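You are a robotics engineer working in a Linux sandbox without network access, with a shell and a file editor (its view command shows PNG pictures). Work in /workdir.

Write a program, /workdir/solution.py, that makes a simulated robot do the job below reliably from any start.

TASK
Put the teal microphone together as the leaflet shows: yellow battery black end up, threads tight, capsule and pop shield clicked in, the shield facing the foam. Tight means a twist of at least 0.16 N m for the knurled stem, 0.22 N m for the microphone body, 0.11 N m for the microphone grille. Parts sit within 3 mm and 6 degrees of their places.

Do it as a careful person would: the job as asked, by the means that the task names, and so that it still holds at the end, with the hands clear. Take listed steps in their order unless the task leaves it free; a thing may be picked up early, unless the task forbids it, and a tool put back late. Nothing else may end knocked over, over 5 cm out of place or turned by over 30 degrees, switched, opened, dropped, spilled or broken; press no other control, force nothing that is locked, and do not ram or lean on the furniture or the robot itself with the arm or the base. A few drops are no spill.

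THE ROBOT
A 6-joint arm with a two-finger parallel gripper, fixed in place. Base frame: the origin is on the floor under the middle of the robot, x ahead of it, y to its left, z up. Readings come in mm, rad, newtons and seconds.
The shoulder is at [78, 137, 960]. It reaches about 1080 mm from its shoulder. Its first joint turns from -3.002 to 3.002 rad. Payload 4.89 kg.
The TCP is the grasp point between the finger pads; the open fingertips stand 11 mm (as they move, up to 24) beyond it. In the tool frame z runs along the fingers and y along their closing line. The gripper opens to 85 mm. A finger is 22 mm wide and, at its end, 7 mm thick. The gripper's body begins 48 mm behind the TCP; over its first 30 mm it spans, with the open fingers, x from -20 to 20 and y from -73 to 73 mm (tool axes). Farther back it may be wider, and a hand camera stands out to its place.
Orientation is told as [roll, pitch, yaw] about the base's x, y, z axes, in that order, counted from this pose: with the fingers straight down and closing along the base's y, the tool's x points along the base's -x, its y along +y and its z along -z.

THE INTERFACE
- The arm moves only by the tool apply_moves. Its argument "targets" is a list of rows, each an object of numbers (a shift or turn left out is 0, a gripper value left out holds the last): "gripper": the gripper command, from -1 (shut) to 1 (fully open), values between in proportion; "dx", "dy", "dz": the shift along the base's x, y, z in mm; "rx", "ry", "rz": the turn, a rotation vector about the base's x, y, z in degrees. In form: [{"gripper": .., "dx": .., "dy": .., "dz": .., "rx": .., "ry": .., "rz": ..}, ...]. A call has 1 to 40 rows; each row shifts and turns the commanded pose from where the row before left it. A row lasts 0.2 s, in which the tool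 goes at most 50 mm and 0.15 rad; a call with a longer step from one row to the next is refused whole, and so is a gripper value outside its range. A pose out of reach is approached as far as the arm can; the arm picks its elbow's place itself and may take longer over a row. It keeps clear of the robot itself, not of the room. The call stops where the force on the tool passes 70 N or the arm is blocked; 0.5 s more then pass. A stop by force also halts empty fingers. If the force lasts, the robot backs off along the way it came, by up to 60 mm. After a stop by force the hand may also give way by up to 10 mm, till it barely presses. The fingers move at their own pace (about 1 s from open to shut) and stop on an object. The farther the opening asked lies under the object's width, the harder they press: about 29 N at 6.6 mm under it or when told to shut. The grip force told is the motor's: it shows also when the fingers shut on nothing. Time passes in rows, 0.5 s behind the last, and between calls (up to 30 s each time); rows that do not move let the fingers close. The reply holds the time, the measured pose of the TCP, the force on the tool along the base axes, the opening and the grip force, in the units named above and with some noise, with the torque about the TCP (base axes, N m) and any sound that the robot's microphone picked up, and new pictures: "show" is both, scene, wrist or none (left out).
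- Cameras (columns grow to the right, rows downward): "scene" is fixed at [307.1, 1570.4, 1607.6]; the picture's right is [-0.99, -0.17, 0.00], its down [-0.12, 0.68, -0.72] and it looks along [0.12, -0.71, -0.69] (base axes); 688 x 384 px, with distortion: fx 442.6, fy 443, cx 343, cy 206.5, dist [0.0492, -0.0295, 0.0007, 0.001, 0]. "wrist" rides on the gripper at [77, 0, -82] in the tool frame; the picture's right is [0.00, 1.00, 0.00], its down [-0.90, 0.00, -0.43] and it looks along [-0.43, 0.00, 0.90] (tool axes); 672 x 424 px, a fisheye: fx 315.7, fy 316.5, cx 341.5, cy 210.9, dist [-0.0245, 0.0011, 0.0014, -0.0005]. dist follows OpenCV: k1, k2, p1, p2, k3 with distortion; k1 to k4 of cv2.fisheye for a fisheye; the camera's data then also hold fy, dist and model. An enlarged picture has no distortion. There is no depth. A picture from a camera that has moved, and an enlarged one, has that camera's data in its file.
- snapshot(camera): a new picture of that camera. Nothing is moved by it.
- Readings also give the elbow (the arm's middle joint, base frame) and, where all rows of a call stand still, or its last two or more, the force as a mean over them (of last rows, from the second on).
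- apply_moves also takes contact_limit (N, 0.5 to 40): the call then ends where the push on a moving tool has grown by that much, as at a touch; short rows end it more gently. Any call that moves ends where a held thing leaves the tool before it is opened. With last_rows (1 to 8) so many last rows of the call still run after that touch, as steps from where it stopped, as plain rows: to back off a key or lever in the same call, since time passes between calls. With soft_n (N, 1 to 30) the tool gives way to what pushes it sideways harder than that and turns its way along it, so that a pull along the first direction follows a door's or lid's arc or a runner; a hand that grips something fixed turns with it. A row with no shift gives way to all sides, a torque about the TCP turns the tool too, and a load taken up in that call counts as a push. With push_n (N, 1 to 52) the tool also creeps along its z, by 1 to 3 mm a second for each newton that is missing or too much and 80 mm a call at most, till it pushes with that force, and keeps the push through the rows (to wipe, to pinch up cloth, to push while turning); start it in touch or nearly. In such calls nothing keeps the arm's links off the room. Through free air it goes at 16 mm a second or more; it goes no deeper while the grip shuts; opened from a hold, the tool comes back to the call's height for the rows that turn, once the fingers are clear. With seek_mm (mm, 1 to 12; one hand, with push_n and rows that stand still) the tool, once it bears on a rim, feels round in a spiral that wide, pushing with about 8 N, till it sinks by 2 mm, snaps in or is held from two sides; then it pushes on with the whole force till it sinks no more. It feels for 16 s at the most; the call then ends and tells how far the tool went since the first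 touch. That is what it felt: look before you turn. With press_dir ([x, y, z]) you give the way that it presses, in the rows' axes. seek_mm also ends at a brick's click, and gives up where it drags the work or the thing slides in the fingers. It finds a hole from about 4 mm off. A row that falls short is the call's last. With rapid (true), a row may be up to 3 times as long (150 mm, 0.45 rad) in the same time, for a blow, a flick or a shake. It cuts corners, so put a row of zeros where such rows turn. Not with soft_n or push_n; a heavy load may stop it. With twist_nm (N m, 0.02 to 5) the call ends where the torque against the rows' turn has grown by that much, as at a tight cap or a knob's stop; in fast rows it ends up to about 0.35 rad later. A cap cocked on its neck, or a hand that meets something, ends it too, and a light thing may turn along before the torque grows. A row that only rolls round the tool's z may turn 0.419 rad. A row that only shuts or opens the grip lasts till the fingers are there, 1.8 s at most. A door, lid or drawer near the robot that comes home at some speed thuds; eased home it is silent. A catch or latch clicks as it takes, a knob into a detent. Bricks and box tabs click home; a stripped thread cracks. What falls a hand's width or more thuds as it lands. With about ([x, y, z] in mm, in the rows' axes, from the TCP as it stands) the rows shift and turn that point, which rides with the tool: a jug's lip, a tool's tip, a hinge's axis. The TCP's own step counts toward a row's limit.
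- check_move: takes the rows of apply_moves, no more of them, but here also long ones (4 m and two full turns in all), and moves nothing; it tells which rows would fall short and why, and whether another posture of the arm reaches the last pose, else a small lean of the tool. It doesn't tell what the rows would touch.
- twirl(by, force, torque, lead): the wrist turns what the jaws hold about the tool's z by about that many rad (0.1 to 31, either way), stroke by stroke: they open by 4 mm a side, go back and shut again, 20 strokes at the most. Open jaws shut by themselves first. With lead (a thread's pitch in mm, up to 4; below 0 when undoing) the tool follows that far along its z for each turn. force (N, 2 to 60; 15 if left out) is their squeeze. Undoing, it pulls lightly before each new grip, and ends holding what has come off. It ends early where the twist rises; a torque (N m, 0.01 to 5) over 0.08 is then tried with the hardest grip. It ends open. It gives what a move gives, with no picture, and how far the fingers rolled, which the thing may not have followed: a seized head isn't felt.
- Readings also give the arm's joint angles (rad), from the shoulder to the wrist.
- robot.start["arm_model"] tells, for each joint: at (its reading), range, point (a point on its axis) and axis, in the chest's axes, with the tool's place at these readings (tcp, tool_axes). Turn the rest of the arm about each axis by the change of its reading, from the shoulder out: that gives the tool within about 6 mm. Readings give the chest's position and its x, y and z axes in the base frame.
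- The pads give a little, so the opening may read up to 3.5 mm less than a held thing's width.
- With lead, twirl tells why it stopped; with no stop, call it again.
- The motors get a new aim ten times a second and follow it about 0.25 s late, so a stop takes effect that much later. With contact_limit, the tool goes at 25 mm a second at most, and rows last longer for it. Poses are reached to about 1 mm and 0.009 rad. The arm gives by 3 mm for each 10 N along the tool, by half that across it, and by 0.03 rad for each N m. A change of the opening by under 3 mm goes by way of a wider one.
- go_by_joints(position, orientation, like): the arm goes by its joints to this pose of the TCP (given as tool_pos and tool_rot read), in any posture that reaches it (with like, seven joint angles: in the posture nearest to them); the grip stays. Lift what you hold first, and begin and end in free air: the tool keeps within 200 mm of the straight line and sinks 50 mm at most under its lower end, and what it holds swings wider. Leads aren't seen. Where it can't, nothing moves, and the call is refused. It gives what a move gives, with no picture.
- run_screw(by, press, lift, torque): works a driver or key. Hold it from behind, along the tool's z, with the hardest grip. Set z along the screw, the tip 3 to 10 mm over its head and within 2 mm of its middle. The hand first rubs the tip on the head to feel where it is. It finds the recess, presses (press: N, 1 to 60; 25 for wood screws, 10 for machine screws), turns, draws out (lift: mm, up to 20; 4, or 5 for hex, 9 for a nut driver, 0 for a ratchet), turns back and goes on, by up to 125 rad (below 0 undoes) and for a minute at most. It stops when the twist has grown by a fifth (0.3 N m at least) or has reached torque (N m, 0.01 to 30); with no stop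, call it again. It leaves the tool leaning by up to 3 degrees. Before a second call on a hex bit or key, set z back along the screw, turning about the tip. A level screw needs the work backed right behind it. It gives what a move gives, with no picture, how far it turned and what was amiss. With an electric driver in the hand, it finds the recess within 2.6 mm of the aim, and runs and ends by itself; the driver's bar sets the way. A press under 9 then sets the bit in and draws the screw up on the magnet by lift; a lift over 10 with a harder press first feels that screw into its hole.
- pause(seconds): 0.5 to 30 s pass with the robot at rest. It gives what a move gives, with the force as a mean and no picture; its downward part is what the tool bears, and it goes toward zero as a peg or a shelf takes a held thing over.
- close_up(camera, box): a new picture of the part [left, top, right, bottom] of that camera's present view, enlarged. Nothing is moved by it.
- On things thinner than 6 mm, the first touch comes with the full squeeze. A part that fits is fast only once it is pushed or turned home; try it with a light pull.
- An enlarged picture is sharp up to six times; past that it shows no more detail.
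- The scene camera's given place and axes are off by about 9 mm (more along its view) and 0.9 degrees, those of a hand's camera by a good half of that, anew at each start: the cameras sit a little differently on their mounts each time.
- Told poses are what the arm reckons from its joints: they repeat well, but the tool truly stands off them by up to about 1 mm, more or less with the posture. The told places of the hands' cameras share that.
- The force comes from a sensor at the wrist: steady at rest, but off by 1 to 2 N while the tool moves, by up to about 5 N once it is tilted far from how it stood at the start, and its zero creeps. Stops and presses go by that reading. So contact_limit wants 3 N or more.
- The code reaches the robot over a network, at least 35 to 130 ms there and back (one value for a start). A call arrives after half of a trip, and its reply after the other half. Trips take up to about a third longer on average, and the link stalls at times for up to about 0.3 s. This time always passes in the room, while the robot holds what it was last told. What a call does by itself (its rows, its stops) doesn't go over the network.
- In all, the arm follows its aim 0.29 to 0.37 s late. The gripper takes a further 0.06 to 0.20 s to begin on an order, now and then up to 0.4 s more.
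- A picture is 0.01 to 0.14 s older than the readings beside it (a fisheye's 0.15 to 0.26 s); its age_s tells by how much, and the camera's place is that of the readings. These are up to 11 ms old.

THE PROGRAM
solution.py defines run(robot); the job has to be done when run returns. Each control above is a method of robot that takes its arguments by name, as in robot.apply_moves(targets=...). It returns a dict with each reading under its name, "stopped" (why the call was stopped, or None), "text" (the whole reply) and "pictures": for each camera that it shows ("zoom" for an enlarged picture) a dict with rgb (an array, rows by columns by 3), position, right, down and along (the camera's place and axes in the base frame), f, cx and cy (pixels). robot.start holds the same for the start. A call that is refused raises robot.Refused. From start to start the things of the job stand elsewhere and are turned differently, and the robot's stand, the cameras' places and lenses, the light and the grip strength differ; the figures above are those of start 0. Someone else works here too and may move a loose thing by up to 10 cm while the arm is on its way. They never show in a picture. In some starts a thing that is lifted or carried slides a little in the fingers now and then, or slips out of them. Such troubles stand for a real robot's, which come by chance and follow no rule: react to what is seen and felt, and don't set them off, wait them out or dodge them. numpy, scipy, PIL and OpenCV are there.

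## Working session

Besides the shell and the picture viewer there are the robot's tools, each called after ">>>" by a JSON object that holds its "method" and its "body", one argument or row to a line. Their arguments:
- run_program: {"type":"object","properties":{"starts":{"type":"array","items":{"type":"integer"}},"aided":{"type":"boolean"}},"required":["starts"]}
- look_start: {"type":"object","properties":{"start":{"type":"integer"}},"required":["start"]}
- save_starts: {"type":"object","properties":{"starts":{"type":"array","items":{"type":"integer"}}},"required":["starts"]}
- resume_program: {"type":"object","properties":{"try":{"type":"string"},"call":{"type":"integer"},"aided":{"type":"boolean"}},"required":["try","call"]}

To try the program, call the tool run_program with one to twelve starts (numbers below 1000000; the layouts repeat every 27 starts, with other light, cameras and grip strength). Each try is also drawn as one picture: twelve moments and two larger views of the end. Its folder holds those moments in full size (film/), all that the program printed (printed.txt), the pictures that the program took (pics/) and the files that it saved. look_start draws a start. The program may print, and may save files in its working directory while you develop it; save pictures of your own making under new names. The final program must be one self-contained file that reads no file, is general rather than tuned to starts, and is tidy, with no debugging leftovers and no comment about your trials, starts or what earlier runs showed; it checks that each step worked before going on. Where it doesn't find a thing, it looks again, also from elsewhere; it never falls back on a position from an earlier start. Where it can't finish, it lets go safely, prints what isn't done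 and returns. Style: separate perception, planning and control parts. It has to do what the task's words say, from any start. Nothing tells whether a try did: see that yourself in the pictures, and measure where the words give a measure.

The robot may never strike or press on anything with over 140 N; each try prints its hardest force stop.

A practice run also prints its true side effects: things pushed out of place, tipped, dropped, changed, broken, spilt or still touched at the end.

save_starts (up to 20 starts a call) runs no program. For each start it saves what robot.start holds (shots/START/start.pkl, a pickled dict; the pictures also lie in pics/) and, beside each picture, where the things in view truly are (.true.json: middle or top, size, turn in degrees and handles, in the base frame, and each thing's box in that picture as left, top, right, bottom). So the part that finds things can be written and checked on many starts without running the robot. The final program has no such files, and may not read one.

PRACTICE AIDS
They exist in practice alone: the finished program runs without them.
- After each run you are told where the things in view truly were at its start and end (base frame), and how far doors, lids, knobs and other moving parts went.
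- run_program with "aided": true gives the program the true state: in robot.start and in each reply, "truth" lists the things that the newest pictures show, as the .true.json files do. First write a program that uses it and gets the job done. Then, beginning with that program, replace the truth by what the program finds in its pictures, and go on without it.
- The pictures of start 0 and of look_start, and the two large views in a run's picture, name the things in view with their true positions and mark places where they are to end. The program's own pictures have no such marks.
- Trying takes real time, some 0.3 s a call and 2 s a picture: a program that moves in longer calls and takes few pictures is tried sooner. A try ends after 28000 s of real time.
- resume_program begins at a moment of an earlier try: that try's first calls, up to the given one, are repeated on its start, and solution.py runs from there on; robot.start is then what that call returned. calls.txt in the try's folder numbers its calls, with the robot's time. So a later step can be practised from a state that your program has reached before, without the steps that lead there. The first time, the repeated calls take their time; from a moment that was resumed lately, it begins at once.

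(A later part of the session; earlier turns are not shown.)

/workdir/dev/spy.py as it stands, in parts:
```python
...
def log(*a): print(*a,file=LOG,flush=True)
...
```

```bash
cd /workdir; cat > dev/fl.sh <<'E'
#!/bin/bash
cd /workdir; for r in "$@"; do echo "=== $r"; grep -h '^ACC\|^      d \|^< righting\|FAILED' runs/$r/log.txt | sed -E "s/ACCIDENT (knurled |shock |pop )?([a-z]+).*/\n\2:/; s/^ +d share//; s/ merits//; s/\[[^]]*\] lean ([0-9]+)\.[0-9] err \[ *(-?[0-9]+)\.[0-9]* +(-?[0-9]+)\.[0-9]* +(-?[0-9]+)\.[0-9]* *\] tilt /L\1 e\2,\3,\4 t/; s/< righting tilt/R/; s/ goal \[[^]]*\]//; s/ cpu.*//; s/ 0\./ ./g" | tr '\n' '|' | sed 's/||/\n/g'; echo; done
E
chmod +x dev/fl.sh; dev/fl.sh 015_start0 015_start1 015_start2 015_start3 015_start5 | cut -c1-620
```

```text
=== 015_start0
|shield:| .87 .85 .72 L102 e-0,0,0 t102| .87 .82 .71 L102 e-0,0,0 t102| .89 .81 .71 L102 e-0,0,0 t102| .88 .83 .71 L102 e-0,0,0 t102|R 18 w 8/26 room 13 lean 90| .86 .77 .82 L90 e0,-0,-1 t91| .86 .78 .81 L90 e0,0,-1 t91| .85 .77 .81 L90 e0,0,-1 t91| .82 .76 .81 L90 e0,0,-0 t91|R 50 w 5/23 room 16 lean 0| .91 .68 .65 L5 e-0,0,0 t5|!! FAILED pop shield
grille:| .83 .45 .72 L88 e-0,0,0 t90| .54 .29 .10 L87 e4,-5,3 t90| .50 .24 .05 L0 e-2,8,-2 t90| .47 .18 .04 L180 e-6,8,0 t90|R 18 w 50/68 room 8 lean 90| .91 .67 .67 L89 e-0,-0,-0 t90| .41 .53 .03 L98 e-166,27,38 t90| .50 .31 .21 L90 e3,-6,11 t90|R 45 w 42/60 room 19 lean 0| .98 .65 .68 L0 e-0,0,0 t0| .59 .31 .32 L180 e-0,0,-8 t0
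battery:| .88 .57 .72 L90 e-0,0,0 t90| .79 .26 .24 L88 e-0,-1,0 t90| .58 .24 .18 L95 e115,29,12 t90| .56 .24 .19 L90 e101,61,12 t90|R 0 w 50/68 room 12 lean 90| .96 .84 .69 L88 e-0,0,-0 t90| .77 .25 .30 L88 e-1,1,0 t90| .44 .22 .00 L89 e9,104,29 t90| .47 .21 .08 L94 e12,81,12 t90| .48 .28 .12 L97 e9,80,24 t90|R 55 w 14/32 room 14 lean 0| .97 .90 .90 L0 e-0,0,-0 t0| .50 .27 .21 L98 e-25,98,-4 t0| .53 .25 .20 L83 e-33,75,-7 t0| .63 .34 .21 L97 e-39,77,15 t0| .52 .30 .28 L97 e-45,100,-35 t0
capsule:| .74 .58 .73 L89 e-0,0,0 t90|R 45 w 30/39 room 7 lean 0| .97 .87 .49 L0 e-0,0,-0 t0| .59 .46 .24 L180 e-2,1,3 t0| .92 .88 .49 L0 e-0,-0,0 t0| .60 .41 .22 L180 e-0,-0,-0 t0
mount:| .94 .72 .71 L0 e-1,0,0 t0| .63 .61 .59 L180 e-1,0,-1 t0
body:| .65 .85 .21 L88 e-0,-0,0 t88| .44 .27 .09 L90 e-2,-6,-0 t88| .65 .83 .21 L88 e-0,-0,0 t88| .83 .76 .83 L88 e-0,-0,1 t88| .59 .25 .28 L90 e-2,-5,-2 t88|!! FAILED body
stem:| .66 .44 .34 L89 e10,-8,-1 t90| .39 .13 .02 L0 e-31,7,17 t90| .81 .50 .43 L89 e-0,-0,-0 t90| .49 .24 .25 L94 e-0,-2,4 t90|R 0 w 25/43 room 20 lean 90| .72 .43 .37 L89 e8,-10,-0 t90| .86 .54 .37 L89 e-0,0,-1 t90| .61 .24 .35 L84 e1,-1,-2 t90| .35 .12 .02 L0 e13,-24,31 t90|R 50 w 25/43 room 12 lean 0| .81 .56 .59 L0 e-0,0,0 t0|
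=== 015_start1
|shield:| .29 .28 .01 L1 e-233,143,67 t97| .85 .77 .72 L97 e1,-1,0 t97| .89 .77 .73 L97 e1,-1,0 t97| .87 .76 .73 L97 e1,-1,1 t97| .69 .73 .68 L97 e1,-1,-0 t97| .41 .12 .04 L1 e0,-38,70 t97|R 50 w 8/26 room 9 lean 90| .78 .69 .77 L97 e1,-1,0 t97|R 50 w 8/26 room 10 lean 90| .90 .71 .79 L91 e0,-2,0 t91| .88 .68 .80 L90 e0,-1,0 t91| .85 .66 .80 L90 e0,-1,0 t91| .84 .66 .81 L90 e0,-1,0 t91|R 55 w 5/23 room 14 lean 0| .86 .74 .72 L5 e0,-1,1 t6
grille:| .92 .67 .55 L88 e1,-0,1 t90| .72 .30 .00 L91 e35,74,32 t90| .49 .14 .00 L180 e-18,-9,23 t90| .54 .13 .09 L0 e-3,0,-0 t90| .59 .19 .17 L66 e0,-4,1 t90|R 18 w 42/60 room 6 lean 90| .84 .38 .60 L88 e2,-1,1 t90| .70 .43 .31 L78 e7,8,4 t90| .54 .16 .05 L0 e-6,5,28 t90| .36 .10 .00 L0 e-183,-28,10 t90|R 45 w 42/60 room 11 lean 0| .94 .53 .51 L0 e1,-0,0 t0| .68 .27 .20 L180 e1,-0,-9 t0| .97 .70 .68 L89 e0,-1,-0 t90| .89 .26 .30 L89 e1,-0,0 t90| .56 .17 .15 L89 e-55,60,13 t90| .57 .22 .20 L90 e-76,88,11 t90| .45 .17 .05 L89 e-103,59,35 t90|R 55 w 14/32 room 11 lean 0
battery:| .94 .65 .65 L89 e0,-0,0 t90| .86 .25 .29 L90 e1,0,0 t90| .55 .22 .17 L97 e-90,32,14 t90| .50 .23 .10 L86 e-89,31,9 t90| .52 .17 .14 L74 e-53,102,-16 t90|R 50 w 14/23 room 11 lean 0| .94 .88 .87 L0 e0,-0,0 t0| .53 .26 .17 L94 e-106,51,-3 t0| .56 .23 .09 L86 e-105,49,-15 t0| .51 .21 .15 L93 e-81,76,-2 t0| .53 .19 .21 L94 e-50,94,-7 t0
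capsule:|!! FAILED capsule|!! FAILED shock mount|!! FAILED body|!! FAILED knurled stem|
=== 015_start2
|shield:| .22 .05 .01 L88 e-334,92,-15 t75| .42 .16 .00 L0 e-405,321,72 t75| .41 .10 .01 L1 e-352,262,83 t75| .52 .06 .06 L0 e-498,457,85 t75| .49 .00 .06 L0 e-169,115,49 t75| .46 .10 .01 L0 e-644,534,70 t75| .54 .08 .03 L0 e-705,589,88 t75|!! FAILED pop shield
grille:| .87 .77 .68 L89 e-0,0,-1 t90| .52 .39 .11 L0 e-8,-1,4 t90| .48 .17 .27 L89 e-10,5,10 t90|R 18 w 50/68 room 11 lean 90| .96 .67 .81 L89 e-1,0,-1 t90| .52 .37 .30 L92 e40,86,4 t90| .48 .34 .14 L0 e-3,4,-4 t90| .63 .19 .28 L180 e-2,-6,-2 t90|R 45 w 42/60 room 7 lean 0| .96 .54 .63 L0 e-0,-0,-0 t0| .63 .71 .22 L85 e-0,0,-8 t0| .58 .52 .16 L92 e51,92,-0 t0| .34 .55 .04 L86 e9,4,-14 t0| .60 .42 .28 L180 e-0,-0,-10 t0
battery:| .96 .71 .80 L88 e-0,0,-0 t90| .88 .31 .26 L90 e0,-0,-0 t90| .74 .33 .33 L91 e10,-3,-0 t90| .51 .31 .13 L90 e-34,-224,26 t90| .56 .17 .27 L89 e-7,-171,7 t90|R 50 w 14/23 room 7 lean 0| .88 .87 .82 L0 e-1,-0,-0 t0| .49 .19 .00 L90 e-140,-128,6 t0| .59 .23 .20 L97 e-90,-116,-13 t0| .49 .16 .24 L93 e-91,-113,-11 t0| .37 .07 .02 L90 e-139,-128,6 t0
capsule:| .77 .51 .65 L89 e-0,-0,-1 t90| .53 .27 .15 L91 e-86,15,-7 t90| .52 .22 .12 L91 e-148,-16,6 t90| .53 .24 .11 L79 e-147,-19,4 t90| .54 .24 .13 L93 e-87,15,12 t90|R 0 w 30/48 room 11 lean 90| .84 .59 .61 L90 e-0,0,0 t90| .58 .27 .14 L91 e-132,-60,-5 t90| .52 .20 .10 L91 e-194,-92,5 t90| .47 .17 .11 L89 e-173,-84,-6 t90| .52 .30 .10 L78 e-192,-94,5 t90|R 55 w 30/48 room 15 lean 0| .96 .85 .91 L0 e-1,-0,-0 t0| .61 .43 .46 L180 e-2,1,3 t0| .49 .23 .11 L83 e-165,-13,8 t0| .55 .24 .13 L90 e-166,-12,6 t0| .55 .28 .08 L90 e-106,21,0 t0
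mount:| .93 .85 .88 L0 e-1,0,-0 t0| .87 .86 .84 L180 e-1,0,-0 t0
body:| .93 .81 .78 L90 e-1,0,-0 t90| .60 .30 .22 L86 e-0,1,-0 t90|R 0 w 42/60 room 10 lean 90| .76 .75 .77 L90 e-0,0,-0 t90| .55 .18 .18 L90 e-0,6,-0 t90|R 55 w 42/60 room 19 lean 0| .90 .68 .56 L0 e-1,-0,-0 t0| .71 .46 .30 L180 e-2,-0,-10 t0
stem:| .91 .48 .71 L0 e-0,-0,-0 t0|
=== 015_start3
|shield:| .29 .83 .12 L88 e-10,-43,-27 t106| .39 .82 .13 L87 e-31,-56,-15 t106| .25 .77 .08 L90 e-26,-52,-5 t106| .45 .01 .01 L0 e-72,-515,86 t106| .49 .10 .01 L0 e-630,29,83 t106| .42 .84 .18 L99 e-54,38,0 t106| .38 .69 .25 L81 e-64,38,-19 t106| .31 .77 .20 L89 e-68,38,-12 t106|!! FAILED pop shield
grille:| .80 .62 .61 L88 e-1,0,-1 t90| .51 .21 .04 L0 e-6,2,0 t90| .52 .16 .14 L86 e-4,-3,8 t90|R 50 w 42/60 room 18 lean 0| .88 .68 .64 L0 e0,1,-0 t0| .61 .29 .33 L180 e0,1,-10 t0| .56 .21 .19 L84 e1,2,-7 t0| .46 .17 .10 L89 e-0,6,-7 t0
battery:| .81 .69 .70 L89 e-0,1,-0 t90| .78 .17 .28 L90 e-0,0,-0 t90| .50 .24 .00 L89 e35,58,20 t90| .53 .28 .02 L90 e38,55,31 t90| .56 .30 .15 L92 e86,88,40 t90|R 0 w 14/32 room 14 lean 90| .86 .60 .62 L90 e-0,1,-1 t90| .56 .24 .02 L90 e-7,7,14 t90| .49 .25 .02 L90 e24,121,22 t90| .51 .21 .00 L90 e24,122,22 t90| .55 .22 .18 L87 e63,173,-17 t90|R 45 w 14/32 room 14 lean 0| .93 .90 .88 L0 e-1,1,-0 t0| .52 .34 .02 L90 e66,77,1 t0| .58 .25 .16 L92 e122,59,-25 t0| .52 .22 .01 L89 e67,78,1 t0| .63 .25 .17 L90 e120,60,-20 t0
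capsule:| .78 .66 .51 L89 e-0,1,-0 t90| .41 .28 .03 L0 e-14,2,-3 t90| .59 .17 .05 L180 e-1,1,-12 t90|R 0 w 30/48 room 13 lean 90| .81 .58 .51 L90 e-0,1,-1 t90| .49 .24 .07 L0 e-9,1,-13 t90| .46 .16 .08 L180 e-10,-1,0 t90|R 45 w 30/48 room 10 lean 0| .76 .55 .60 L0 e-0,1,-0 t0| .69 .50 .19 L180 e0,1,-3 t0
mount:| .78 .68 .51 L0 e-0,1,0 t0| .73 .57 .63 L180 e-1,1,-1 t0
body:| .60 .81 .34 L88 e-1,0,-0 t90| .64 .41 .25 L89 e1,6,-0 t90| .70 .64 .75 L90 e-1,1,-0 t90| .61 .26 .41 L89 e1,6,-0 t90|R 0 w 42/60 room 19 lean 90| .72 .46 .81 L89 e-0,1,-0 t90| .59 .27 .25 L90 e-0,7,-0 t90|R 50 w 42/60 room 13 lean 0| .75 .46 .70 L0 e-0,1,-0 t0| .74 .25 .32 L180 e-0,0,-6 t0
stem:| .71 .51 .42 L91 e-1,1,-1 t90| .60 .22 .00 L89 e-1,2,-3 t90| .49 .21 .19 L0 e0,12,-12 t90| .60 .23 .23 L86 e3,1,2 t90| .65 .29 .21 L88 e3,5,-1 t90| .56 .18 .13 L0 e5,8,5 t90| .60 .10 .11 L92 e-10,-2,8 t90| .73 .43 .39 L89 e-1,1,-2 t90| .59 .29 .07 L90 e-1,2,-2 t90| .36 .14 .10 L96 e-165,80,10 t90| .42 .08 .04 L0 e-140,27,14 t90| .84 .42 .48 L90 e-1,1,-2 t90| .64 .24 .23 L85 e3,5,0 t90| .52 .06 .18 L0 e2,16,10 t90|R 18 w 25/43 room 12 lean 90| .80 .51 .30 L90 e-0,1,-1 t90| .47 .16 .04 L0 e5,7,13 t90| .48 .18 .24 L84 e-2,5,1 t90|R 45 w 25/43 room 5 lean 0| .85 .55 .57 L0 e-0,1,-0 t0|
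=== 015_start5
|shield:| .50 .11 .08 L1 e-307,-20,50 t82| .29 .16 .04 L90 e278,120,-25 t82| .51 .10 .04 L0 e-68,-268,62 t82| .52 .11 .01 L1 e-565,219,105 t82| .53 .09 .00 L1 e-626,280,89 t82| .44 .04 .00 L89 e-259,70,-19 t82|!! FAILED pop shield
grille:| .83 .62 .53 L180 e0,-0,-1 t180| .35 .33 .00 L81 e249,162,-8 t180|R 45 w 42/60 room 9 lean 90| .91 .71 .64 L88 e0,-0,-0 t90| .60 .78 .00 L89 e107,191,17 t90| .48 .29 .00 L86 e-56,-189,-6 t90|R 0 w 42/60 room 27 lean 90| .92 .63 .75 L88 e1,-0,-0 t90| .47 .39 .05 L85 e-35,257,19 t90| .60 .29 .14 L96 e-2,1,1 t90| .57 .16 .21 L0 e-1,-5,-0 t90|R 45 w 42/60 room 16 lean 0| .97 .50 .70 L0 e0,-0,0 t0| .66 .22 .26 L180 e0,-0,-8 t0
battery:| .86 .79 .85 L0 e0,-1,0 t0| .53 .28 .05 L92 e-43,46,14 t0| .60 .37 .06 L90 e-68,67,16 t0| .59 .28 .11 L89 e-68,68,16 t0| .44 .32 .08 L96 e-34,110,2 t0
capsule:| .98 .93 .77 L0 e0,-0,0 t0| .59 .35 .14 L89 e-130,123,-2 t0| .60 .36 .12 L89 e-175,68,2 t0| .61 .39 .44 L180 e0,-0,-0 t0| .54 .23 .14 L89 e-175,68,4 t0
mount:| .93 .85 .85 L0 e0,-1,0 t0| .81 .76 .83 L180 e0,-1,0 t0
body:| .85 .75 .75 L91 e0,-0,-0 t91| .38 .18 .03 L180 e-18,-13,35 t91| .58 .15 .22 L90 e-4,-3,0 t91|R 18 w 42/60 room 5 lean 90| .81 .73 .75 L90 e1,-0,0 t90| .48 .12 .26 L97 e-0,1,0 t90|R 45 w 42/60 room 15 lean 0| .88 .63 .70 L0 e0,-0,-0 t0| .77 .29 .37 L180 e0,-0,-5 t0
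stem:| .35 .50 .07 L91 e-67,135,-13 t90| .48 .18 .03 L0 e-6,6,-10 t90| .85 .48 .49 L90 e0,-1,-1 t90| .58 .29 .28 L84 e1,-3,-2 t90|R 0 w 25/43 room 36 lean 90| .74 .47 .33 L90 e14,-1,-0 t90| .34 .55 .05 L95 e-107,184,24 t90| .54 .17 .11 L0 e12,-0,3 t90| .83 .55 .43 L89 e0,-0,-0 t90| .48 .24 .20 L87 e2,-8,-1 t90|R 55 w 25/43 room 12 lean 0| .88 .62 .54 L0 e0,-0,-0 t0| .30 .52 .02 L91 e-96,182,-21 t0| .36 .43 .09 L90 e-144,211,-47 t0|
```

```bash
cd /workdir; grep -m1 -B16 -A3 'no free way' runs/015_start1/log.txt | cut -c1-190; echo; grep -m1 -B8 -A6 'did not get there' runs/015_start2/log.txt | cut -c1-190; echo;  grep -m1 -B22 'no room to take' runs/015_start0/log.txt | grep -v '^>\|  ?' | cut -c1-190
```

```text
    #428 close_up
  ? capsule share 1.00 colour 0.81 ev 0.64
< confirm [672.8 544.  760.9] lean 0.0 err [ 0.8 -1.   1.1] tilt 0 cpu 0
    #429 t824 rows1  g0 [673.3, 543.8, 798.5] yaw-118.5 F [-0.2, -0.3, 0.0] tz -0.01 w 29.7 27.6  
    #430 t825 rows3   [673.2, 544.5, 818.2] yaw-118.5 F [-0.5, -0.2, -1.7] tz -0.01 w 29.7 28.1  
    #431 t826 rows1   [672.6, 544.3, 843.4] yaw-118.5 F [-0.1, -0.5, -0.9] tz -0.02 w 29.7 28.1  
ACCIDENT capsule tilt -20 up 23
    #432 t828 rows5   [680.4, 544.6, 865.7] yaw-117.2 F [-0.8, 0.2, -2.1] tz 0.02 w 29.7 27.5  
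    #433 t829 rows1  g38 [680.4, 544.5, 865.6] yaw-117.2 F [-0.9, 0.6, -2.2] tz 0.04 w 37.5 0.2  
    #435 t832 rows2   [679.8, 544.1, 925.4] yaw-117.2 F [-0.7, 0.2, -1.4] tz 0.01 w 37.3 0.0  
    #436 t833 rows1  g0 [679.9, 544.0, 925.6] yaw-117.2 F [-0.8, 0.6, -2.0] tz 0.01 w 0.0 20.0  
!! capsule: it slipped out of the fingers
> free_hand #436
    #437 t834 rows1  g12 [679.9, 544.0, 925.6] yaw-117.2 F [-0.5, 0.6, -1.8] tz 0.02 w 11.9 0.0  
    #438 t835 rows7   [678.4, 542.7, 952.8] yaw-117.3 F [-1.2, 0.3, -2.2] tz 0.02 w 11.9 0.1  
> find capsule #438
!! capsule: there is no free way for the hand
> free_hand #438
    #439 t837 rows1  g24 [678.5, 542.9, 952.5] yaw-117.3 F [-1.2, 1.0, -2.0] tz 0.05 w 24.0 0.1  
    #440 t838 rows7   [676.5, 541.6, 965.6] yaw-117.5 F [-1.4, 0.4, -0.7] tz 0.02 w 24.0 0.0  

    #315 t639 rows2   [570.1, 638.0, 939.1] yaw52.7 F [-0.2, -0.5, -0.5] tz -0.02 w 22.1 0.0  
    #316 t640 rows1  g0 [569.9, 638.1, 939.2] yaw52.7 F [-0.2, -0.4, -0.2] tz -0.01 w 0.0 18.3  
!! battery: it slipped out of the fingers
> free_hand #316
    #317 t642 rows1  g12 [569.9, 638.1, 939.2] yaw52.7 F [-0.1, -0.4, -0.3] tz -0.02 w 12.2 0.1  
    #318 t643 rows7   [569.0, 636.8, 987.1] yaw52.7 F [-0.1, -0.4, 0.4] tz -0.01 w 12.2 0.0  
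> find battery #318
    #319 t648 rows20  g85 [403.9, 686.4, 1073.6] yaw63.5 F [0.7, -0.2, -0.5] tz -0.02 w 85.1 0.0  
!! battery: the hand did not get there: None
> free_hand #319
    #320 t649 rows1  g85 [404.0, 686.3, 1073.7] yaw63.5 F [0.4, -0.3, -0.1] tz -0.01 w 85.1 0.0  
    #321 t650 rows3   [404.0, 686.3, 1073.7] yaw63.5 F [0.5, -0.4, -0.3] tz -0.01 w 85.1 0.0  
> find battery #321
    #322 t652 rows4  g85 [404.0, 687.6, 1095.8] yaw63.5 F [0.3, -0.5, -0.4] tz -0.02 w 85.1 0.1  
> glimpses battery #322

    #147 close_up
    #148 close_up
    #149 close_up
    #150 close_up
    #151 close_up
< glimpses 
      g 0.59 [724.  477.9 777.6] lean 3.3 err [-8.6  2.5 13.6] tilt 5 cpu 22
    #152 t333 rows11  g85 [749.3, 327.1, 1095.9] yaw25.3 F [0.2, -0.3, 0.0] tz 0.02 w 85.3 0.1  
    #153 close_up
      d share 0.91 merits 0.68 0.65 [729.1 476.5 764.3] lean 5.0 err [-0.3  0.8  0.1] tilt 5
< find ('[729.1 476.5 764.3] lean 5.0 err [-0.3  0.8  0.1] tilt 5', {'name': 'pop shield', 'centre': [737.0, 478.0, 854.0], 'size': [13.0, 80.0, 181.0], 'yaw': 36.0, 'tilt': 5, 'foot_top_z':
!! pop shield: there is no room to take it
```

```bash
cd /workdir && wc -l src/*.py && cat src/10_base.py src/50_ctrl.py
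```

```text
  104 src/10_base.py
  191 src/20_shapes.py
  591 src/30_see.py
  380 src/40_plan.py
   77 src/50_ctrl.py
  510 src/60_job.py
 1853 total
"""Assembles the teal microphone: stem, shock mount, body, battery, capsule, grille, foam, pop shield.

The file has five parts: shapes, perception, planning, control, and the job that ties them together.
Lengths are in mm, angles in radians, forces in N, and places in the robot's base frame.
"""
from contextlib import suppress
from dataclasses import dataclass, field
from functools import cached_property
from itertools import chain, cycle, groupby, islice, product

import cv2
import numpy as np
from scipy.optimize import least_squares
from scipy.sparse.csgraph import connected_components
from scipy.spatial import cKDTree
from scipy.spatial.transform import Rotation

UP = np.array([0.0, 0.0, 1.0])
DEG = np.pi / 180
USUAL_DESK = 760.0      # a first guess at the desk's height, until it is measured


class Trouble(Exception):
    """A step did not work out."""


class Missing(Trouble):
    """A thing was looked for everywhere in vain."""


def unit(v):
    v = np.asarray(v, float)
    return v / (np.linalg.norm(v, axis=-1, keepdims=True) + 1e-12)


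def turn(vector):
    return Rotation.from_rotvec(vector).as_matrix()


def swing(a, b):
    """The shortest turn, as a rotation vector, from one direction to another."""
    return unit(np.cross(a, b)) * np.arccos(np.clip(a @ b, -1, 1))


def heading(angle):
    return np.array([np.cos(angle), np.sin(angle), 0.0])


def headings(angles):
    return np.stack([np.cos(angles), np.sin(angles), np.zeros_like(angles)], axis=-1)


def bearing(v):
    return float(np.arctan2(v[1], v[0]))


def wrap(angle):
    return (angle + np.pi) % (2 * np.pi) - np.pi


def apart(a, b):
    """The distance between two places, seen from above."""
    return float(np.hypot(a[0] - b[0], a[1] - b[1]))


@dataclass(frozen=True)
class Pose:
    """A place p and axes R (as columns)."""
    p: np.ndarray
    R: np.ndarray = field(default_factory=lambda: np.eye(3))

    def __matmul__(self, other):
        return Pose(self.p + self.R @ other.p, self.R @ other.R)

    def inverse(self):
        return Pose(-self.R.T @ self.p, self.R.T)

    def out(self, points):
        """From this pose's own axes to the base frame."""
        return np.asarray(points) @ self.R.T + self.p

    def into(self, points):
        return (np.asarray(points) - self.p) @ self.R

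    def shifted(self, by):
        return Pose(self.p + by, self.R)

    def turned(self, vector, about):
        spin = turn(vector)
        return Pose(about + spin @ (self.p - about), spin @ self.R)

    @property
    def axis(self):
        return self.R[:, 2]

    @property
    def upright(self):
        return self.R[2, 2] > 0.7

    @property
    def lying(self):
        return abs(self.R[2, 2]) <= 0.7


# ======================================================================== control

class Arm:
    """Moves the robot and keeps its latest readings."""

    def __init__(self, robot):
        self.robot, self.clicks = robot, 0
        self.read(robot.start)
        self.aim = self.pose
        self.mount = self.pose.inverse() @ told_camera(robot.start["pictures"]["wrist"])

    def read(self, reply):
        self.pose = Pose(np.array(reply["tool_pos"]),
                         Rotation.from_euler("xyz", reply["tool_rot"]).as_matrix() @ FINGERS_DOWN)
        self.force, self.torque = np.array(reply["contact_force"]), np.array(reply["torque"])
        self.opening, self.stopped = reply["grip_width"], reply["stopped"]
        self.clicks += any(line.startswith("heard") and ("snap" in line or "click" in line)
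                           for line in reply["text"].splitlines())

    def follow(self, way, opening=None, rest=0, **limits):
        """Runs through the poses, one row each, then `rest` rows at a standstill. Tells whether it got to the end."""
        rows = []
        for before, after in zip([self.aim, *way], way):
            step = np.r_[after.p - before.p, Rotation.from_matrix(after.R @ before.R.T).as_rotvec(degrees=True)]
            rows.append(dict(zip(("dx", "dy", "dz", "rx", "ry", "rz"), step.tolist())))
        rows += [{"dx": 0.0} for _ in range(max(rest, not rows))]
        if opening is not None:
            rows[0]["gripper"] = float(np.clip(2 * opening / MAX_OPENING - 1, -1, 1))
        for first in range(0, len(rows), 40):
            try:
                self.read(self.robot.apply_moves(targets=rows[first:first + 40], **limits))
            except self.robot.Refused as refusal:
                self.aim = self.pose
                raise Trouble(f"a move was refused: {refusal}") from refusal
            if self.stopped or "push_n" in limits:
                self.aim = self.pose
                return False
        self.aim = way[-1] if way else self.aim
        return True

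    def go(self, goal, pace=35.0, **options):
        """A short straight move of `pace` mm a row."""
        start = self.aim
        spin = Rotation.from_matrix(goal.R @ start.R.T).as_rotvec()
        count = int(max(np.linalg.norm(goal.p - start.p) / pace, np.linalg.norm(spin) / 0.12)) + 1
        return self.follow([Pose(start.p + t * (goal.p - start.p), turn(t * spin) @ start.R)
                            for t in np.arange(1, count + 1) / count], **options)

    def go_exactly(self, goal, **options):
        """Like go, but counted from where the tool is read to be, which takes out the play in the joints."""
        self.aim = self.pose
        return self.go(goal, **options)

    def rise(self, height, **options):
        return self.go(self.aim.shifted(UP * height), **options)

    def press(self, force, rows=3, **options):
        """Pushes straight down with this force."""
        self.follow([], rest=rows, push_n=force, press_dir=[0, 0, -1], **options)

    def set_opening(self, opening):
        self.follow([], opening=opening)

    def wait(self, seconds):
        self.read(self.robot.pause(seconds=seconds))

    def twist(self, point):
        """The torque on the tool about the vertical through this point."""
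        return float(self.torque[2] + np.cross(self.pose.p - point, self.force)[2] / 1000)

    def snapshot(self, camera="wrist"):
        return self.robot.snapshot(camera=camera)["pictures"][camera]

    def close_up(self, box):
        return self.robot.close_up(camera="wrist", box=[int(round(v)) for v in box])["pictures"]["zoom"]
```

```bash
cd /workdir && cat src/40_plan.py
```

```text
# ======================================================================== planning

class Reach:
    """Where the arm can go, worked out from the model that the robot gives of itself."""
    SPARE, ROLL = 10.0, 2.9

    def __init__(self, start):
        model = start["arm_model"]
        chest = Pose(np.array(start["chest position"]), np.array(start["chest axes"]).T)
        point, across = chest.out(model["point"]), chest.R @ model["axis"][1]
        tcp, tool_z = chest.out(model["tcp"]), chest.R @ model["tool_axes"][2]
        self.base = point[0]
        self.length = sum(np.linalg.norm(np.cross(point[b] - point[a], across)) for a, b in ((1, 3), (3, 4)))
        self.offset = (point[5] - point[0]) @ across
        self.hand = (tcp - point[5]) @ tool_z
        self.wrist = np.linalg.norm(tcp - self.hand * tool_z - point[5])

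    def solve(self, pose):
        """The length that the arm has to spare, the first and last joints' angles, and the wrist's joints."""
        centre = pose.p - self.hand * pose.axis
        slew = bearing(centre - self.base) - np.arcsin(min(1.0, self.offset / apart(centre, self.base)))
        across = heading(slew + np.pi / 2)
        ahead = unit(np.cross(pose.axis, across))
        bend = centre - self.wrist * ahead
        forearm_end = bend - self.offset * across
        spare = self.length - np.linalg.norm(forearm_end - self.base)
        roll = np.arctan2(pose.R[:, 1] @ ahead, -pose.R[:, 0] @ ahead)
        return spare, slew, roll, np.array([centre, bend, forearm_end])

    def reaches(self, pose):
        spare, _, roll, _ = self.solve(pose)
        return spare > self.SPARE and abs(roll) < self.ROLL

    def yaw(self, pose):
        """The tool's yaw, counted on as the last joint winds."""
        _, slew, roll, _ = self.solve(pose)
        return slew - roll + wrap(bearing(pose.R[:, 1]) - np.pi / 2 - slew + roll)

    def outward(self, point):
        return bearing(point - self.base)

    def between(self, a, b):
        """Poses along the straight way from a to b that never wind the last joint past its end."""
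        yaws = self.yaw(a), self.yaw(b)
        first, last = (turn(-UP * yaw) @ pose.R for yaw, pose in zip(yaws, (a, b)))
        tip = Rotation.from_matrix(last @ first.T).as_rotvec()
        angle = abs(yaws[1] - yaws[0]) + np.linalg.norm(tip)
        count = int(max(np.linalg.norm(b.p - a.p) / 35, angle / 0.14)) + 1
        return [Pose(a.p + t * (b.p - a.p), turn(UP * (yaws[0] + t * (yaws[1] - yaws[0]))) @ turn(t * tip) @ first)
                for t in np.arange(1, count + 1) / count]


def box_distance(boxes, points):
    """The least distance between any of the boxes and any of the points."""
    outside = np.maximum(np.maximum(boxes[:, None, 0] - points, points - boxes[:, None, 1]), 0)
    return float(np.sqrt((outside ** 2).sum(axis=2).min())) if len(points) else np.inf


class Space:
    """The free space over the desk, given points on everything that stands there."""
    AMPLE, WRIST_RADIUS = 40.0, 65.0

    def __init__(self, reach, desk, points):
        self.reach, self.desk, self.points = reach, desk, points

    def clearance(self, pose, opening, load=None):
        """The room around the hand and its load (a part and its pose in tool axes); below 0 if out of reach."""
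        if not self.reach.reaches(pose):
            return -1.0
        boxes = hand_boxes(opening)
        rise = pose.p[2] + np.minimum(boxes[2:, 0] * pose.R[2], boxes[2:, 1] * pose.R[2]).sum(axis=1) - self.desk
        local = pose.into(self.points)
        local = local[(np.abs(local[:, :2]) < 150).all(axis=1) & (local[:, 2] < 70)]
        room = [self.AMPLE, rise.min(), box_distance(boxes, local)]
        joints = self.reach.solve(pose)[3]
        high = self.points[self.points[:, 2] > joints[:, 2].min() - self.WRIST_RADIUS - self.AMPLE]
        room.append(np.linalg.norm(high[:, None] - joints, axis=2).min(initial=joints[:, 2].min() - self.desk)
                    - self.WRIST_RADIUS)
        if load:
            part, held = load
            room += [solid.distance((pose @ held).into(self.points)) for solid in part.solids]
        return max(0.0, min(room))

    def shaft(self, pose, opening, rise):
        """The least room on the way straight up from a pose."""
        return min(self.clearance(pose.shifted(UP * z), opening) for z in np.linspace(0, rise, int(rise / 30) + 2))

    def ways(self, start, goal):
        """Ways up, across and down: first the low ones, then also those that are drawn in toward the arm."""
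        for inward, rise in product((0, 60, 130, 220), (0, 30, 60, 100, 150, 200, 270)):
            z = max(start.p[2], goal.p[2]) + rise
            corners = [Pose(np.r_[end.p[:2], z] - inward * heading(self.reach.outward(end.p)), end.R)
                       for end in (start, goal)]
            stops = [start, *corners, goal]
            yield [pose for a, b in zip(stops, stops[1:]) if np.abs(a.p - b.p).max() + np.abs(a.R - b.R).max() > 1e-4
                   for pose in self.reach.between(a, b)]

    def route(self, start, goal, opening, load=None):
        """The first way with room all along, or else the best; near an end less room will do if that end has less."""
        ends = [(end.p, 0.8 * max(0.0, self.clearance(end, opening, load))) for end in (start, goal)]
        best, most = None, 0.1
        for way in self.ways(start, goal):
            margin = 1.0
            for pose in way[:-1]:
                wanted = min(25.0, *(room + 0.1 * np.linalg.norm(pose.p - end) for end, room in ends))
                margin = min(margin, (self.clearance(pose, opening, load) + 1) / (wanted + 1))
                if margin <= most:
                    break
            if margin == 1:
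                return way
            if margin > most:
                best, most = way, margin
        if best is None:
            raise Trouble("there is no free way for the hand")
        return best


def pad_reach(tilt):
    """How far the lowest corner of a tilted finger is below the middle of its pad."""
    return 11 * abs(np.sin(tilt)) + 12 * np.cos(tilt)


def grip_pose(part, place, yaw, tilt):
    """The tool's pose that takes a part at this place; yaw and tilt are counted in the part's axes."""
    axes = tool_axes(yaw, tilt)
    return place @ Pose(UP * (part.tips + pad_reach(tilt)) - axes[:, 2] * (fingertip(part.width) - 12), axes)


def backward(tool):
    """The level direction from the fingertips of a tilted hand toward its wrist."""
    return -heading(bearing(tool.axis))


def aligned(tool, part, held, seat):
    """The pose nearest to the tool's that has the held part at its seat, the shield facing the right way."""
    place = tool @ held
    if part is SHIELD:
        spin = min((Rotation.from_matrix(seat.R @ turn(UP * flip) @ place.R.T).as_rotvec() for flip in (0, np.pi)),
                   key=np.linalg.norm)
    else:
        spin = swing(place.axis, seat.axis)
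    return tool.turned(spin, place.p).shifted(seat.p - place.p)


@dataclass(frozen=True)
class Grip:
    """How a part is taken: the tool's pose, the part's width between the fingers, and their opening on the way."""
    pose: Pose
    width: float
    opening: float

    def following(self, before, after):
        """The tool's pose once the part is found at a slightly other place; a fallen part keeps to the desk."""
        if before.upright:
            return after @ before.inverse() @ self.pose
        point = before.into(self.pose.p) * UP
        spin = wrap(bearing(after.axis) - bearing(before.axis)) if before.lying else 0.0
        return self.pose.turned(UP * spin, before.out(point)).shifted((after.out(point) - before.out(point)) * [1, 1, 0])


@dataclass
class Bench:
    """What is known about the desk: the microphone as far as it is built, the loose parts and other things."""
    foot: Pose
    socket: Pose
    others: np.ndarray = field(default_factory=lambda: np.zeros((0, 3)))
    loose: dict = field(default_factory=dict)
    mounted: list = field(default_factory=list)
    last_seen: dict = field(default_factory=dict)
    homes: dict = field(default_factory=dict)       # where each part last stood upright

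    @property
    def desk(self):
        return self.foot.p[2]

    def seat(self, part, above=0.0):
        if part is SHIELD:
            return Pose(self.socket.p + UP * (part.seat - SOCKET.seat + above),
                        turn(UP * bearing(self.socket.p - self.foot.p)))
        return self.foot.shifted(UP * (part.seat + above))

    def stack(self, without=None):
        return [(FOOT, self.foot), (SOCKET, self.socket)] + [
            (part, self.seat(part)) for part in self.mounted if part is not without]

    def things(self, without=None):
        return self.stack(without) + [(part, place) for part, place in self.loose.items() if part is not without]

    def lose(self, part, point):
        """Notes that a part's place is no longer known, and where it last was."""
        self.loose.pop(part, None)
        self.mounted = [other for other in self.mounted if other is not part]
        self.last_seen[part] = np.r_[point[:2], self.desk]

    def found(self, part, place):
        self.loose[part] = place
        self.others = self.others[cKDTree(place.out(part.cloud)).query(self.others)[0] > 10]

    def move_foot(self, place):
        self.foot, self.socket = place, self.socket.shifted(place.p - self.foot.p)


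class Planner:
    """Chooses poses of the hand that are in reach and keep clear of everything on the bench."""
    YAWS = np.arange(160, -161, -8) * DEG
    ENOUGH = 20.0

    def __init__(self, reach, mount):
        self.reach, self.mount, self.bench = reach, mount, None

    def space(self, *without):
        if self.bench is None:
            return Space(self.reach, USUAL_DESK, np.zeros((0, 3)))
        clouds = [place.out(part.cloud) for part, place in self.bench.things() if part not in without]
        return Space(self.reach, self.bench.desk, np.vstack([self.bench.others, *clouds]))

    def lookout(self, point, height, yaw, tilt):
        """A pose with the camera `height` above a point, or as near to that as the arm gets."""
        axes, inward = tool_axes(yaw, tilt), -heading(self.reach.outward(point))
        poses = (Pose(point + UP * height + back * inward - axes @ self.mount.p, axes) for back in range(0, 600, 15))
        return next((pose for pose in poses if self.reach.reaches(pose)), None)

    def stereo_stations(self, foot):
        """Pairs of poses over and beside the foot: first looking down, then looking out across the desk."""
        yaw = self.reach.outward(foot.p)
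        out, along = heading(yaw), heading(yaw + np.pi / 2)
        down = [(side, 430, -10 * DEG, 30, 40) for side in (-230, 0, 230)]
        across = [(side, 450, 22 * DEG, 12, 26) for side in (230, 0, -230)]
        for side, height, tilt, back, aside in down + across:
            first = self.lookout(foot.p + side * along - 30 * out, height, yaw, tilt)
            yield first, first.shifted(-back * out - aside * np.copysign(1, side) * along)

    def near_views(self):
        """Poses close over the foot from different sides."""
        space, foot = self.space(), self.bench.foot.p
        for yaw, height, tilt in ((100, 170, 0), (50, 75, 0), (0, 110, 25), (-50, 170, 0), (-100, 75, 0)):
            options = (Pose(foot + UP * (height + more) - back * heading(self.reach.outward(foot)),
                            tool_axes(self.reach.outward(foot) + yaw * DEG, tilt * DEG))
                       for more in (0, 40, 90) for back in (0, 30, 60, 90, 120))
            yield from islice((pose for pose in options if space.shaft(pose, MAX_OPENING, 90) > 15), 1)

    @staticmethod
    def release(part):
        return part.width + (7 if part is SHIELD else 12)

    def touch(self):
        """A pose with the shut fingertips on the foot's plate, or None if there is no room for one."""
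        bench, outward = self.bench, self.reach.outward(self.bench.foot.p)
        for tilt, side, yaw in product((0, 8 * DEG, 16 * DEG), (0, 55, -55), (0, 90, -90)):
            point = bench.foot.p + UP * SOCKET.seat - 38 * heading(outward + side * DEG)
            axes = tool_axes(outward + yaw * DEG, tilt)
            pose = Pose(point + UP * 11 * np.sin(tilt) - axes[:, 2] * fingertip(0), axes)
            if apart(point, bench.socket.p) > 32 and self.space(FOOT, SOCKET).shaft(pose, 0, 70) > 12:
                return pose
        return None

    @staticmethod
    def tilts(part):
        return np.array((30, 22, 38, 46) if part is SHIELD else (0, 15, 30, -15)) * DEG

    def pick(self, part):
        """A grip on a standing part in which it can also be mounted."""
        place, space, opening = self.bench.loose[part], self.space(part), part.width + 18
        outward, options = self.reach.outward(place.p), []
        yaws = np.array([-0.5, 0.5]) * np.pi if part is SHIELD else outward + self.YAWS
        for rank, tilt in enumerate(self.tilts(part)):
            grips = [grip_pose(part, place, yaw, tilt) for yaw in yaws]
            there = min(10.0, self.setting(part, grips[0].inverse() @ place, self.bench.seat(part))[0])
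            for grip in grips:
                room = min(self.ENOUGH, space.shaft(grip, opening, part.height - part.tips + 90))
                awkward = abs(self.reach.yaw(grip) - outward) + 1.5 * rank
                options.append((min(room, there) >= 2, room + there - awkward, grip))
        free, _, grip = max(options, key=lambda option: option[:2])
        if not free:
            raise Trouble("there is no room to take it")
        return Grip(grip, part.width, opening)

    def fallen_grips(self, part, place, tipping, least):
        """The grips on a fallen part that leave `least` mm of room, the best first.

        For tipping the hand leans far over toward the part's top, so that it can follow through a quarter turn.
        """
        space, top, options = self.space(part), bearing(place.axis), []
        holds = SHIELD_HOLDS if part is SHIELD else [(max(19.0, k * part.height), part.width) for k in (0.62, 0.4, 0.25)]
        yaws = np.array([top, top + np.pi]) if place.lying else self.reach.outward(place.p) + self.YAWS[::3]
        if tipping:
            ways = product(holds[:1], yaws[:1] if place.lying else yaws, (-55, -50, -60, -45))
        elif place.lying:
            ends = [(part.height / 2, part.height)] if part.height < 70 else []
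            ways = chain(product(holds, yaws, (0, -18, 18, -35, 35, -50)), product(ends, yaws + np.pi / 2, (0, -18, 18)))
        else:
            ways = product([(min(20.0, part.height / 2), part.width)], yaws, (0, -18, 18))
        for ((along, width), yaw, tilt), gap in product(ways, (18, 9)):
            axes, pad = tool_axes(yaw, tilt * DEG), place.out(UP * along)
            below = pad[2] - (6 if part is SHIELD else part.radius) if place.lying else place.p[2] - part.height
            pad[2] = max(pad[2], max(self.bench.desk + 1.5, below + 2) + pad_reach(tilt * DEG))
            pose = Pose(pad - axes[:, 2] * (fingertip(width) - 12), axes)
            room = space.shaft(pose, width + gap, 2 * part.radius + 60)
            if room >= least:
                odd = abs(tilt + 55 * tipping) / 20 + abs(along - holds[0][0]) / 15
                options.append((min(room, 11.0) + 0.3 * gap - odd, Grip(pose, width, width + gap)))
        return [grip for _, grip in sorted(options, key=lambda option: -option[0])]

    def spots(self, part, free, taken):
        """Points near a fallen part that have the most free ground round them."""
        merit = np.minimum(cKDTree(taken).query(free)[0], part.radius + 35)
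        merit -= 0.08 * np.linalg.norm(free - self.bench.loose[part].p, axis=1)
        chosen = []
        for point in free[np.argsort(-merit)]:
            if len(chosen) < 16 and all(apart(point, other) > 35 for other in chosen):
                chosen.append(point)
        return chosen

    def landings(self, part, grip, tipping, free, taken):
        """Places with room where a fallen part can be put down in this grip; the shield stands only in its holder."""
        place, space, taken_tree = self.bench.loose[part], self.space(part), cKDTree(taken[:, :2])
        held = grip.pose.inverse() @ place
        tipped = turn(-grip.pose.R[:, 1] * 90 * DEG * tipping) @ place.R
        in_holder = tipping and part is SHIELD
        spots = [self.bench.homes[part].out(UP * 9) - UP * 9] if in_holder else self.spots(part, free, taken)
        for least, spot, yaw in product((12, 4), spots, sorted(self.YAWS[::2], key=abs)):
            axes = turn(UP * (self.reach.outward(spot) + yaw + np.pi / 2 - bearing(grip.pose.R[:, 1]))) @ tipped
            straight = np.round(axes[2, 2]) * UP if abs(axes[2, 2]) > 0.7 else heading(bearing(axes[:, 2]))
            axes = turn(swing(axes[:, 2], straight)) @ axes
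            goal = Pose(spot, axes) if in_holder else part.resting(spot, axes)
            if in_holder or taken_tree.query(goal.out(part.cloud)[:, :2])[0].min() > 8:
                pose = goal @ held.inverse()
                if min(space.shaft(pose.shifted(back * backward(pose)), grip.width + 12, 120)
                       for back in (0, 35 * in_holder)) >= least:
                    yield goal

    def righting(self, part, free, taken):
        """A grip on a fallen part and a place for it: a quarter turn more upright, or else where that can be done next."""
        place = self.bench.loose[part]
        slants = 0.1 < abs(place.axis[2]) < 0.9
        for grip in [] if slants else self.fallen_grips(part, place, True, 4)[:6]:
            for goal in self.landings(part, grip, True, free, taken):
                return grip, goal
        for grip in self.fallen_grips(part, place, False, 1)[:4]:
            for goal in self.landings(part, grip, False, free, taken):
                if self.fallen_grips(part, goal, True, 9):
                    return grip, goal
        raise Trouble("there is no room to stand it up")

    def setting(self, part, held, seat):
        """The room for the hand, and its pose, as it brings a held part to its seat."""
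        space, outward = self.space(part, *self.bench.mounted), self.reach.outward(seat.p)
        plain = seat @ held.inverse()
        yaws = (0, np.pi) if part is SHIELD else outward + self.YAWS + np.pi / 2 - bearing(plain.R[:, 1])
        poses = [plain.turned(UP * yaw, seat.p) for yaw in yaws]
        rooms = [min(self.ENOUGH, space.shaft(pose, self.release(part), part.mouth - part.seat + 25)) for pose in poses]
        if part.thread:
            rooms = [min(rooms[i:i + 6]) if i + 6 <= len(rooms) else -1 for i in range(len(rooms))]
        return max(zip(rooms, poses), key=lambda option: option[0] - abs(self.reach.yaw(option[1]) - outward))

    def foot_turn(self):
        """The least turn of the foot after which the hand can bring the shield to its socket."""
        grips = [grip_pose(SHIELD, Pose(np.zeros(3)), np.pi / 2, tilt).inverse() for tilt in self.tilts(SHIELD)]
        for angle in sorted(np.arange(-90, 91, 10) * DEG, key=abs):
            seat = self.bench.seat(SHIELD).turned(UP * angle, self.bench.foot.p)
            if any(self.setting(SHIELD, held, seat.shifted(UP * 8))[0] > 8 for held in grips):
                return angle
        return 0.0

    def stroke(self, part):
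        """The longest free run of poses that turns a part clockwise on its thread."""
        seat = self.bench.seat(part, part.thread / 2)
        space, runs = self.space(part, *self.bench.mounted), []
        for tilt in np.array((0, 12, 24)) * DEG:
            poses = [grip_pose(part, seat, self.reach.outward(seat.p) + yaw, tilt) for yaw in self.YAWS]
            free = [space.shaft(pose, self.release(part), part.height) > 9 for pose in poses]
            for good, run in groupby(zip(free, poses), key=lambda item: item[0]):
                run = [pose for _, pose in run]
                runs += [(min(len(run), 14) - 12 * tilt, len(run), run)] if good else []
        run = max(runs, key=lambda item: item[:2], default=(0, 0, []))[2]
        if len(run) < 5:
            raise Trouble("there is no room to turn it")
        return run
```

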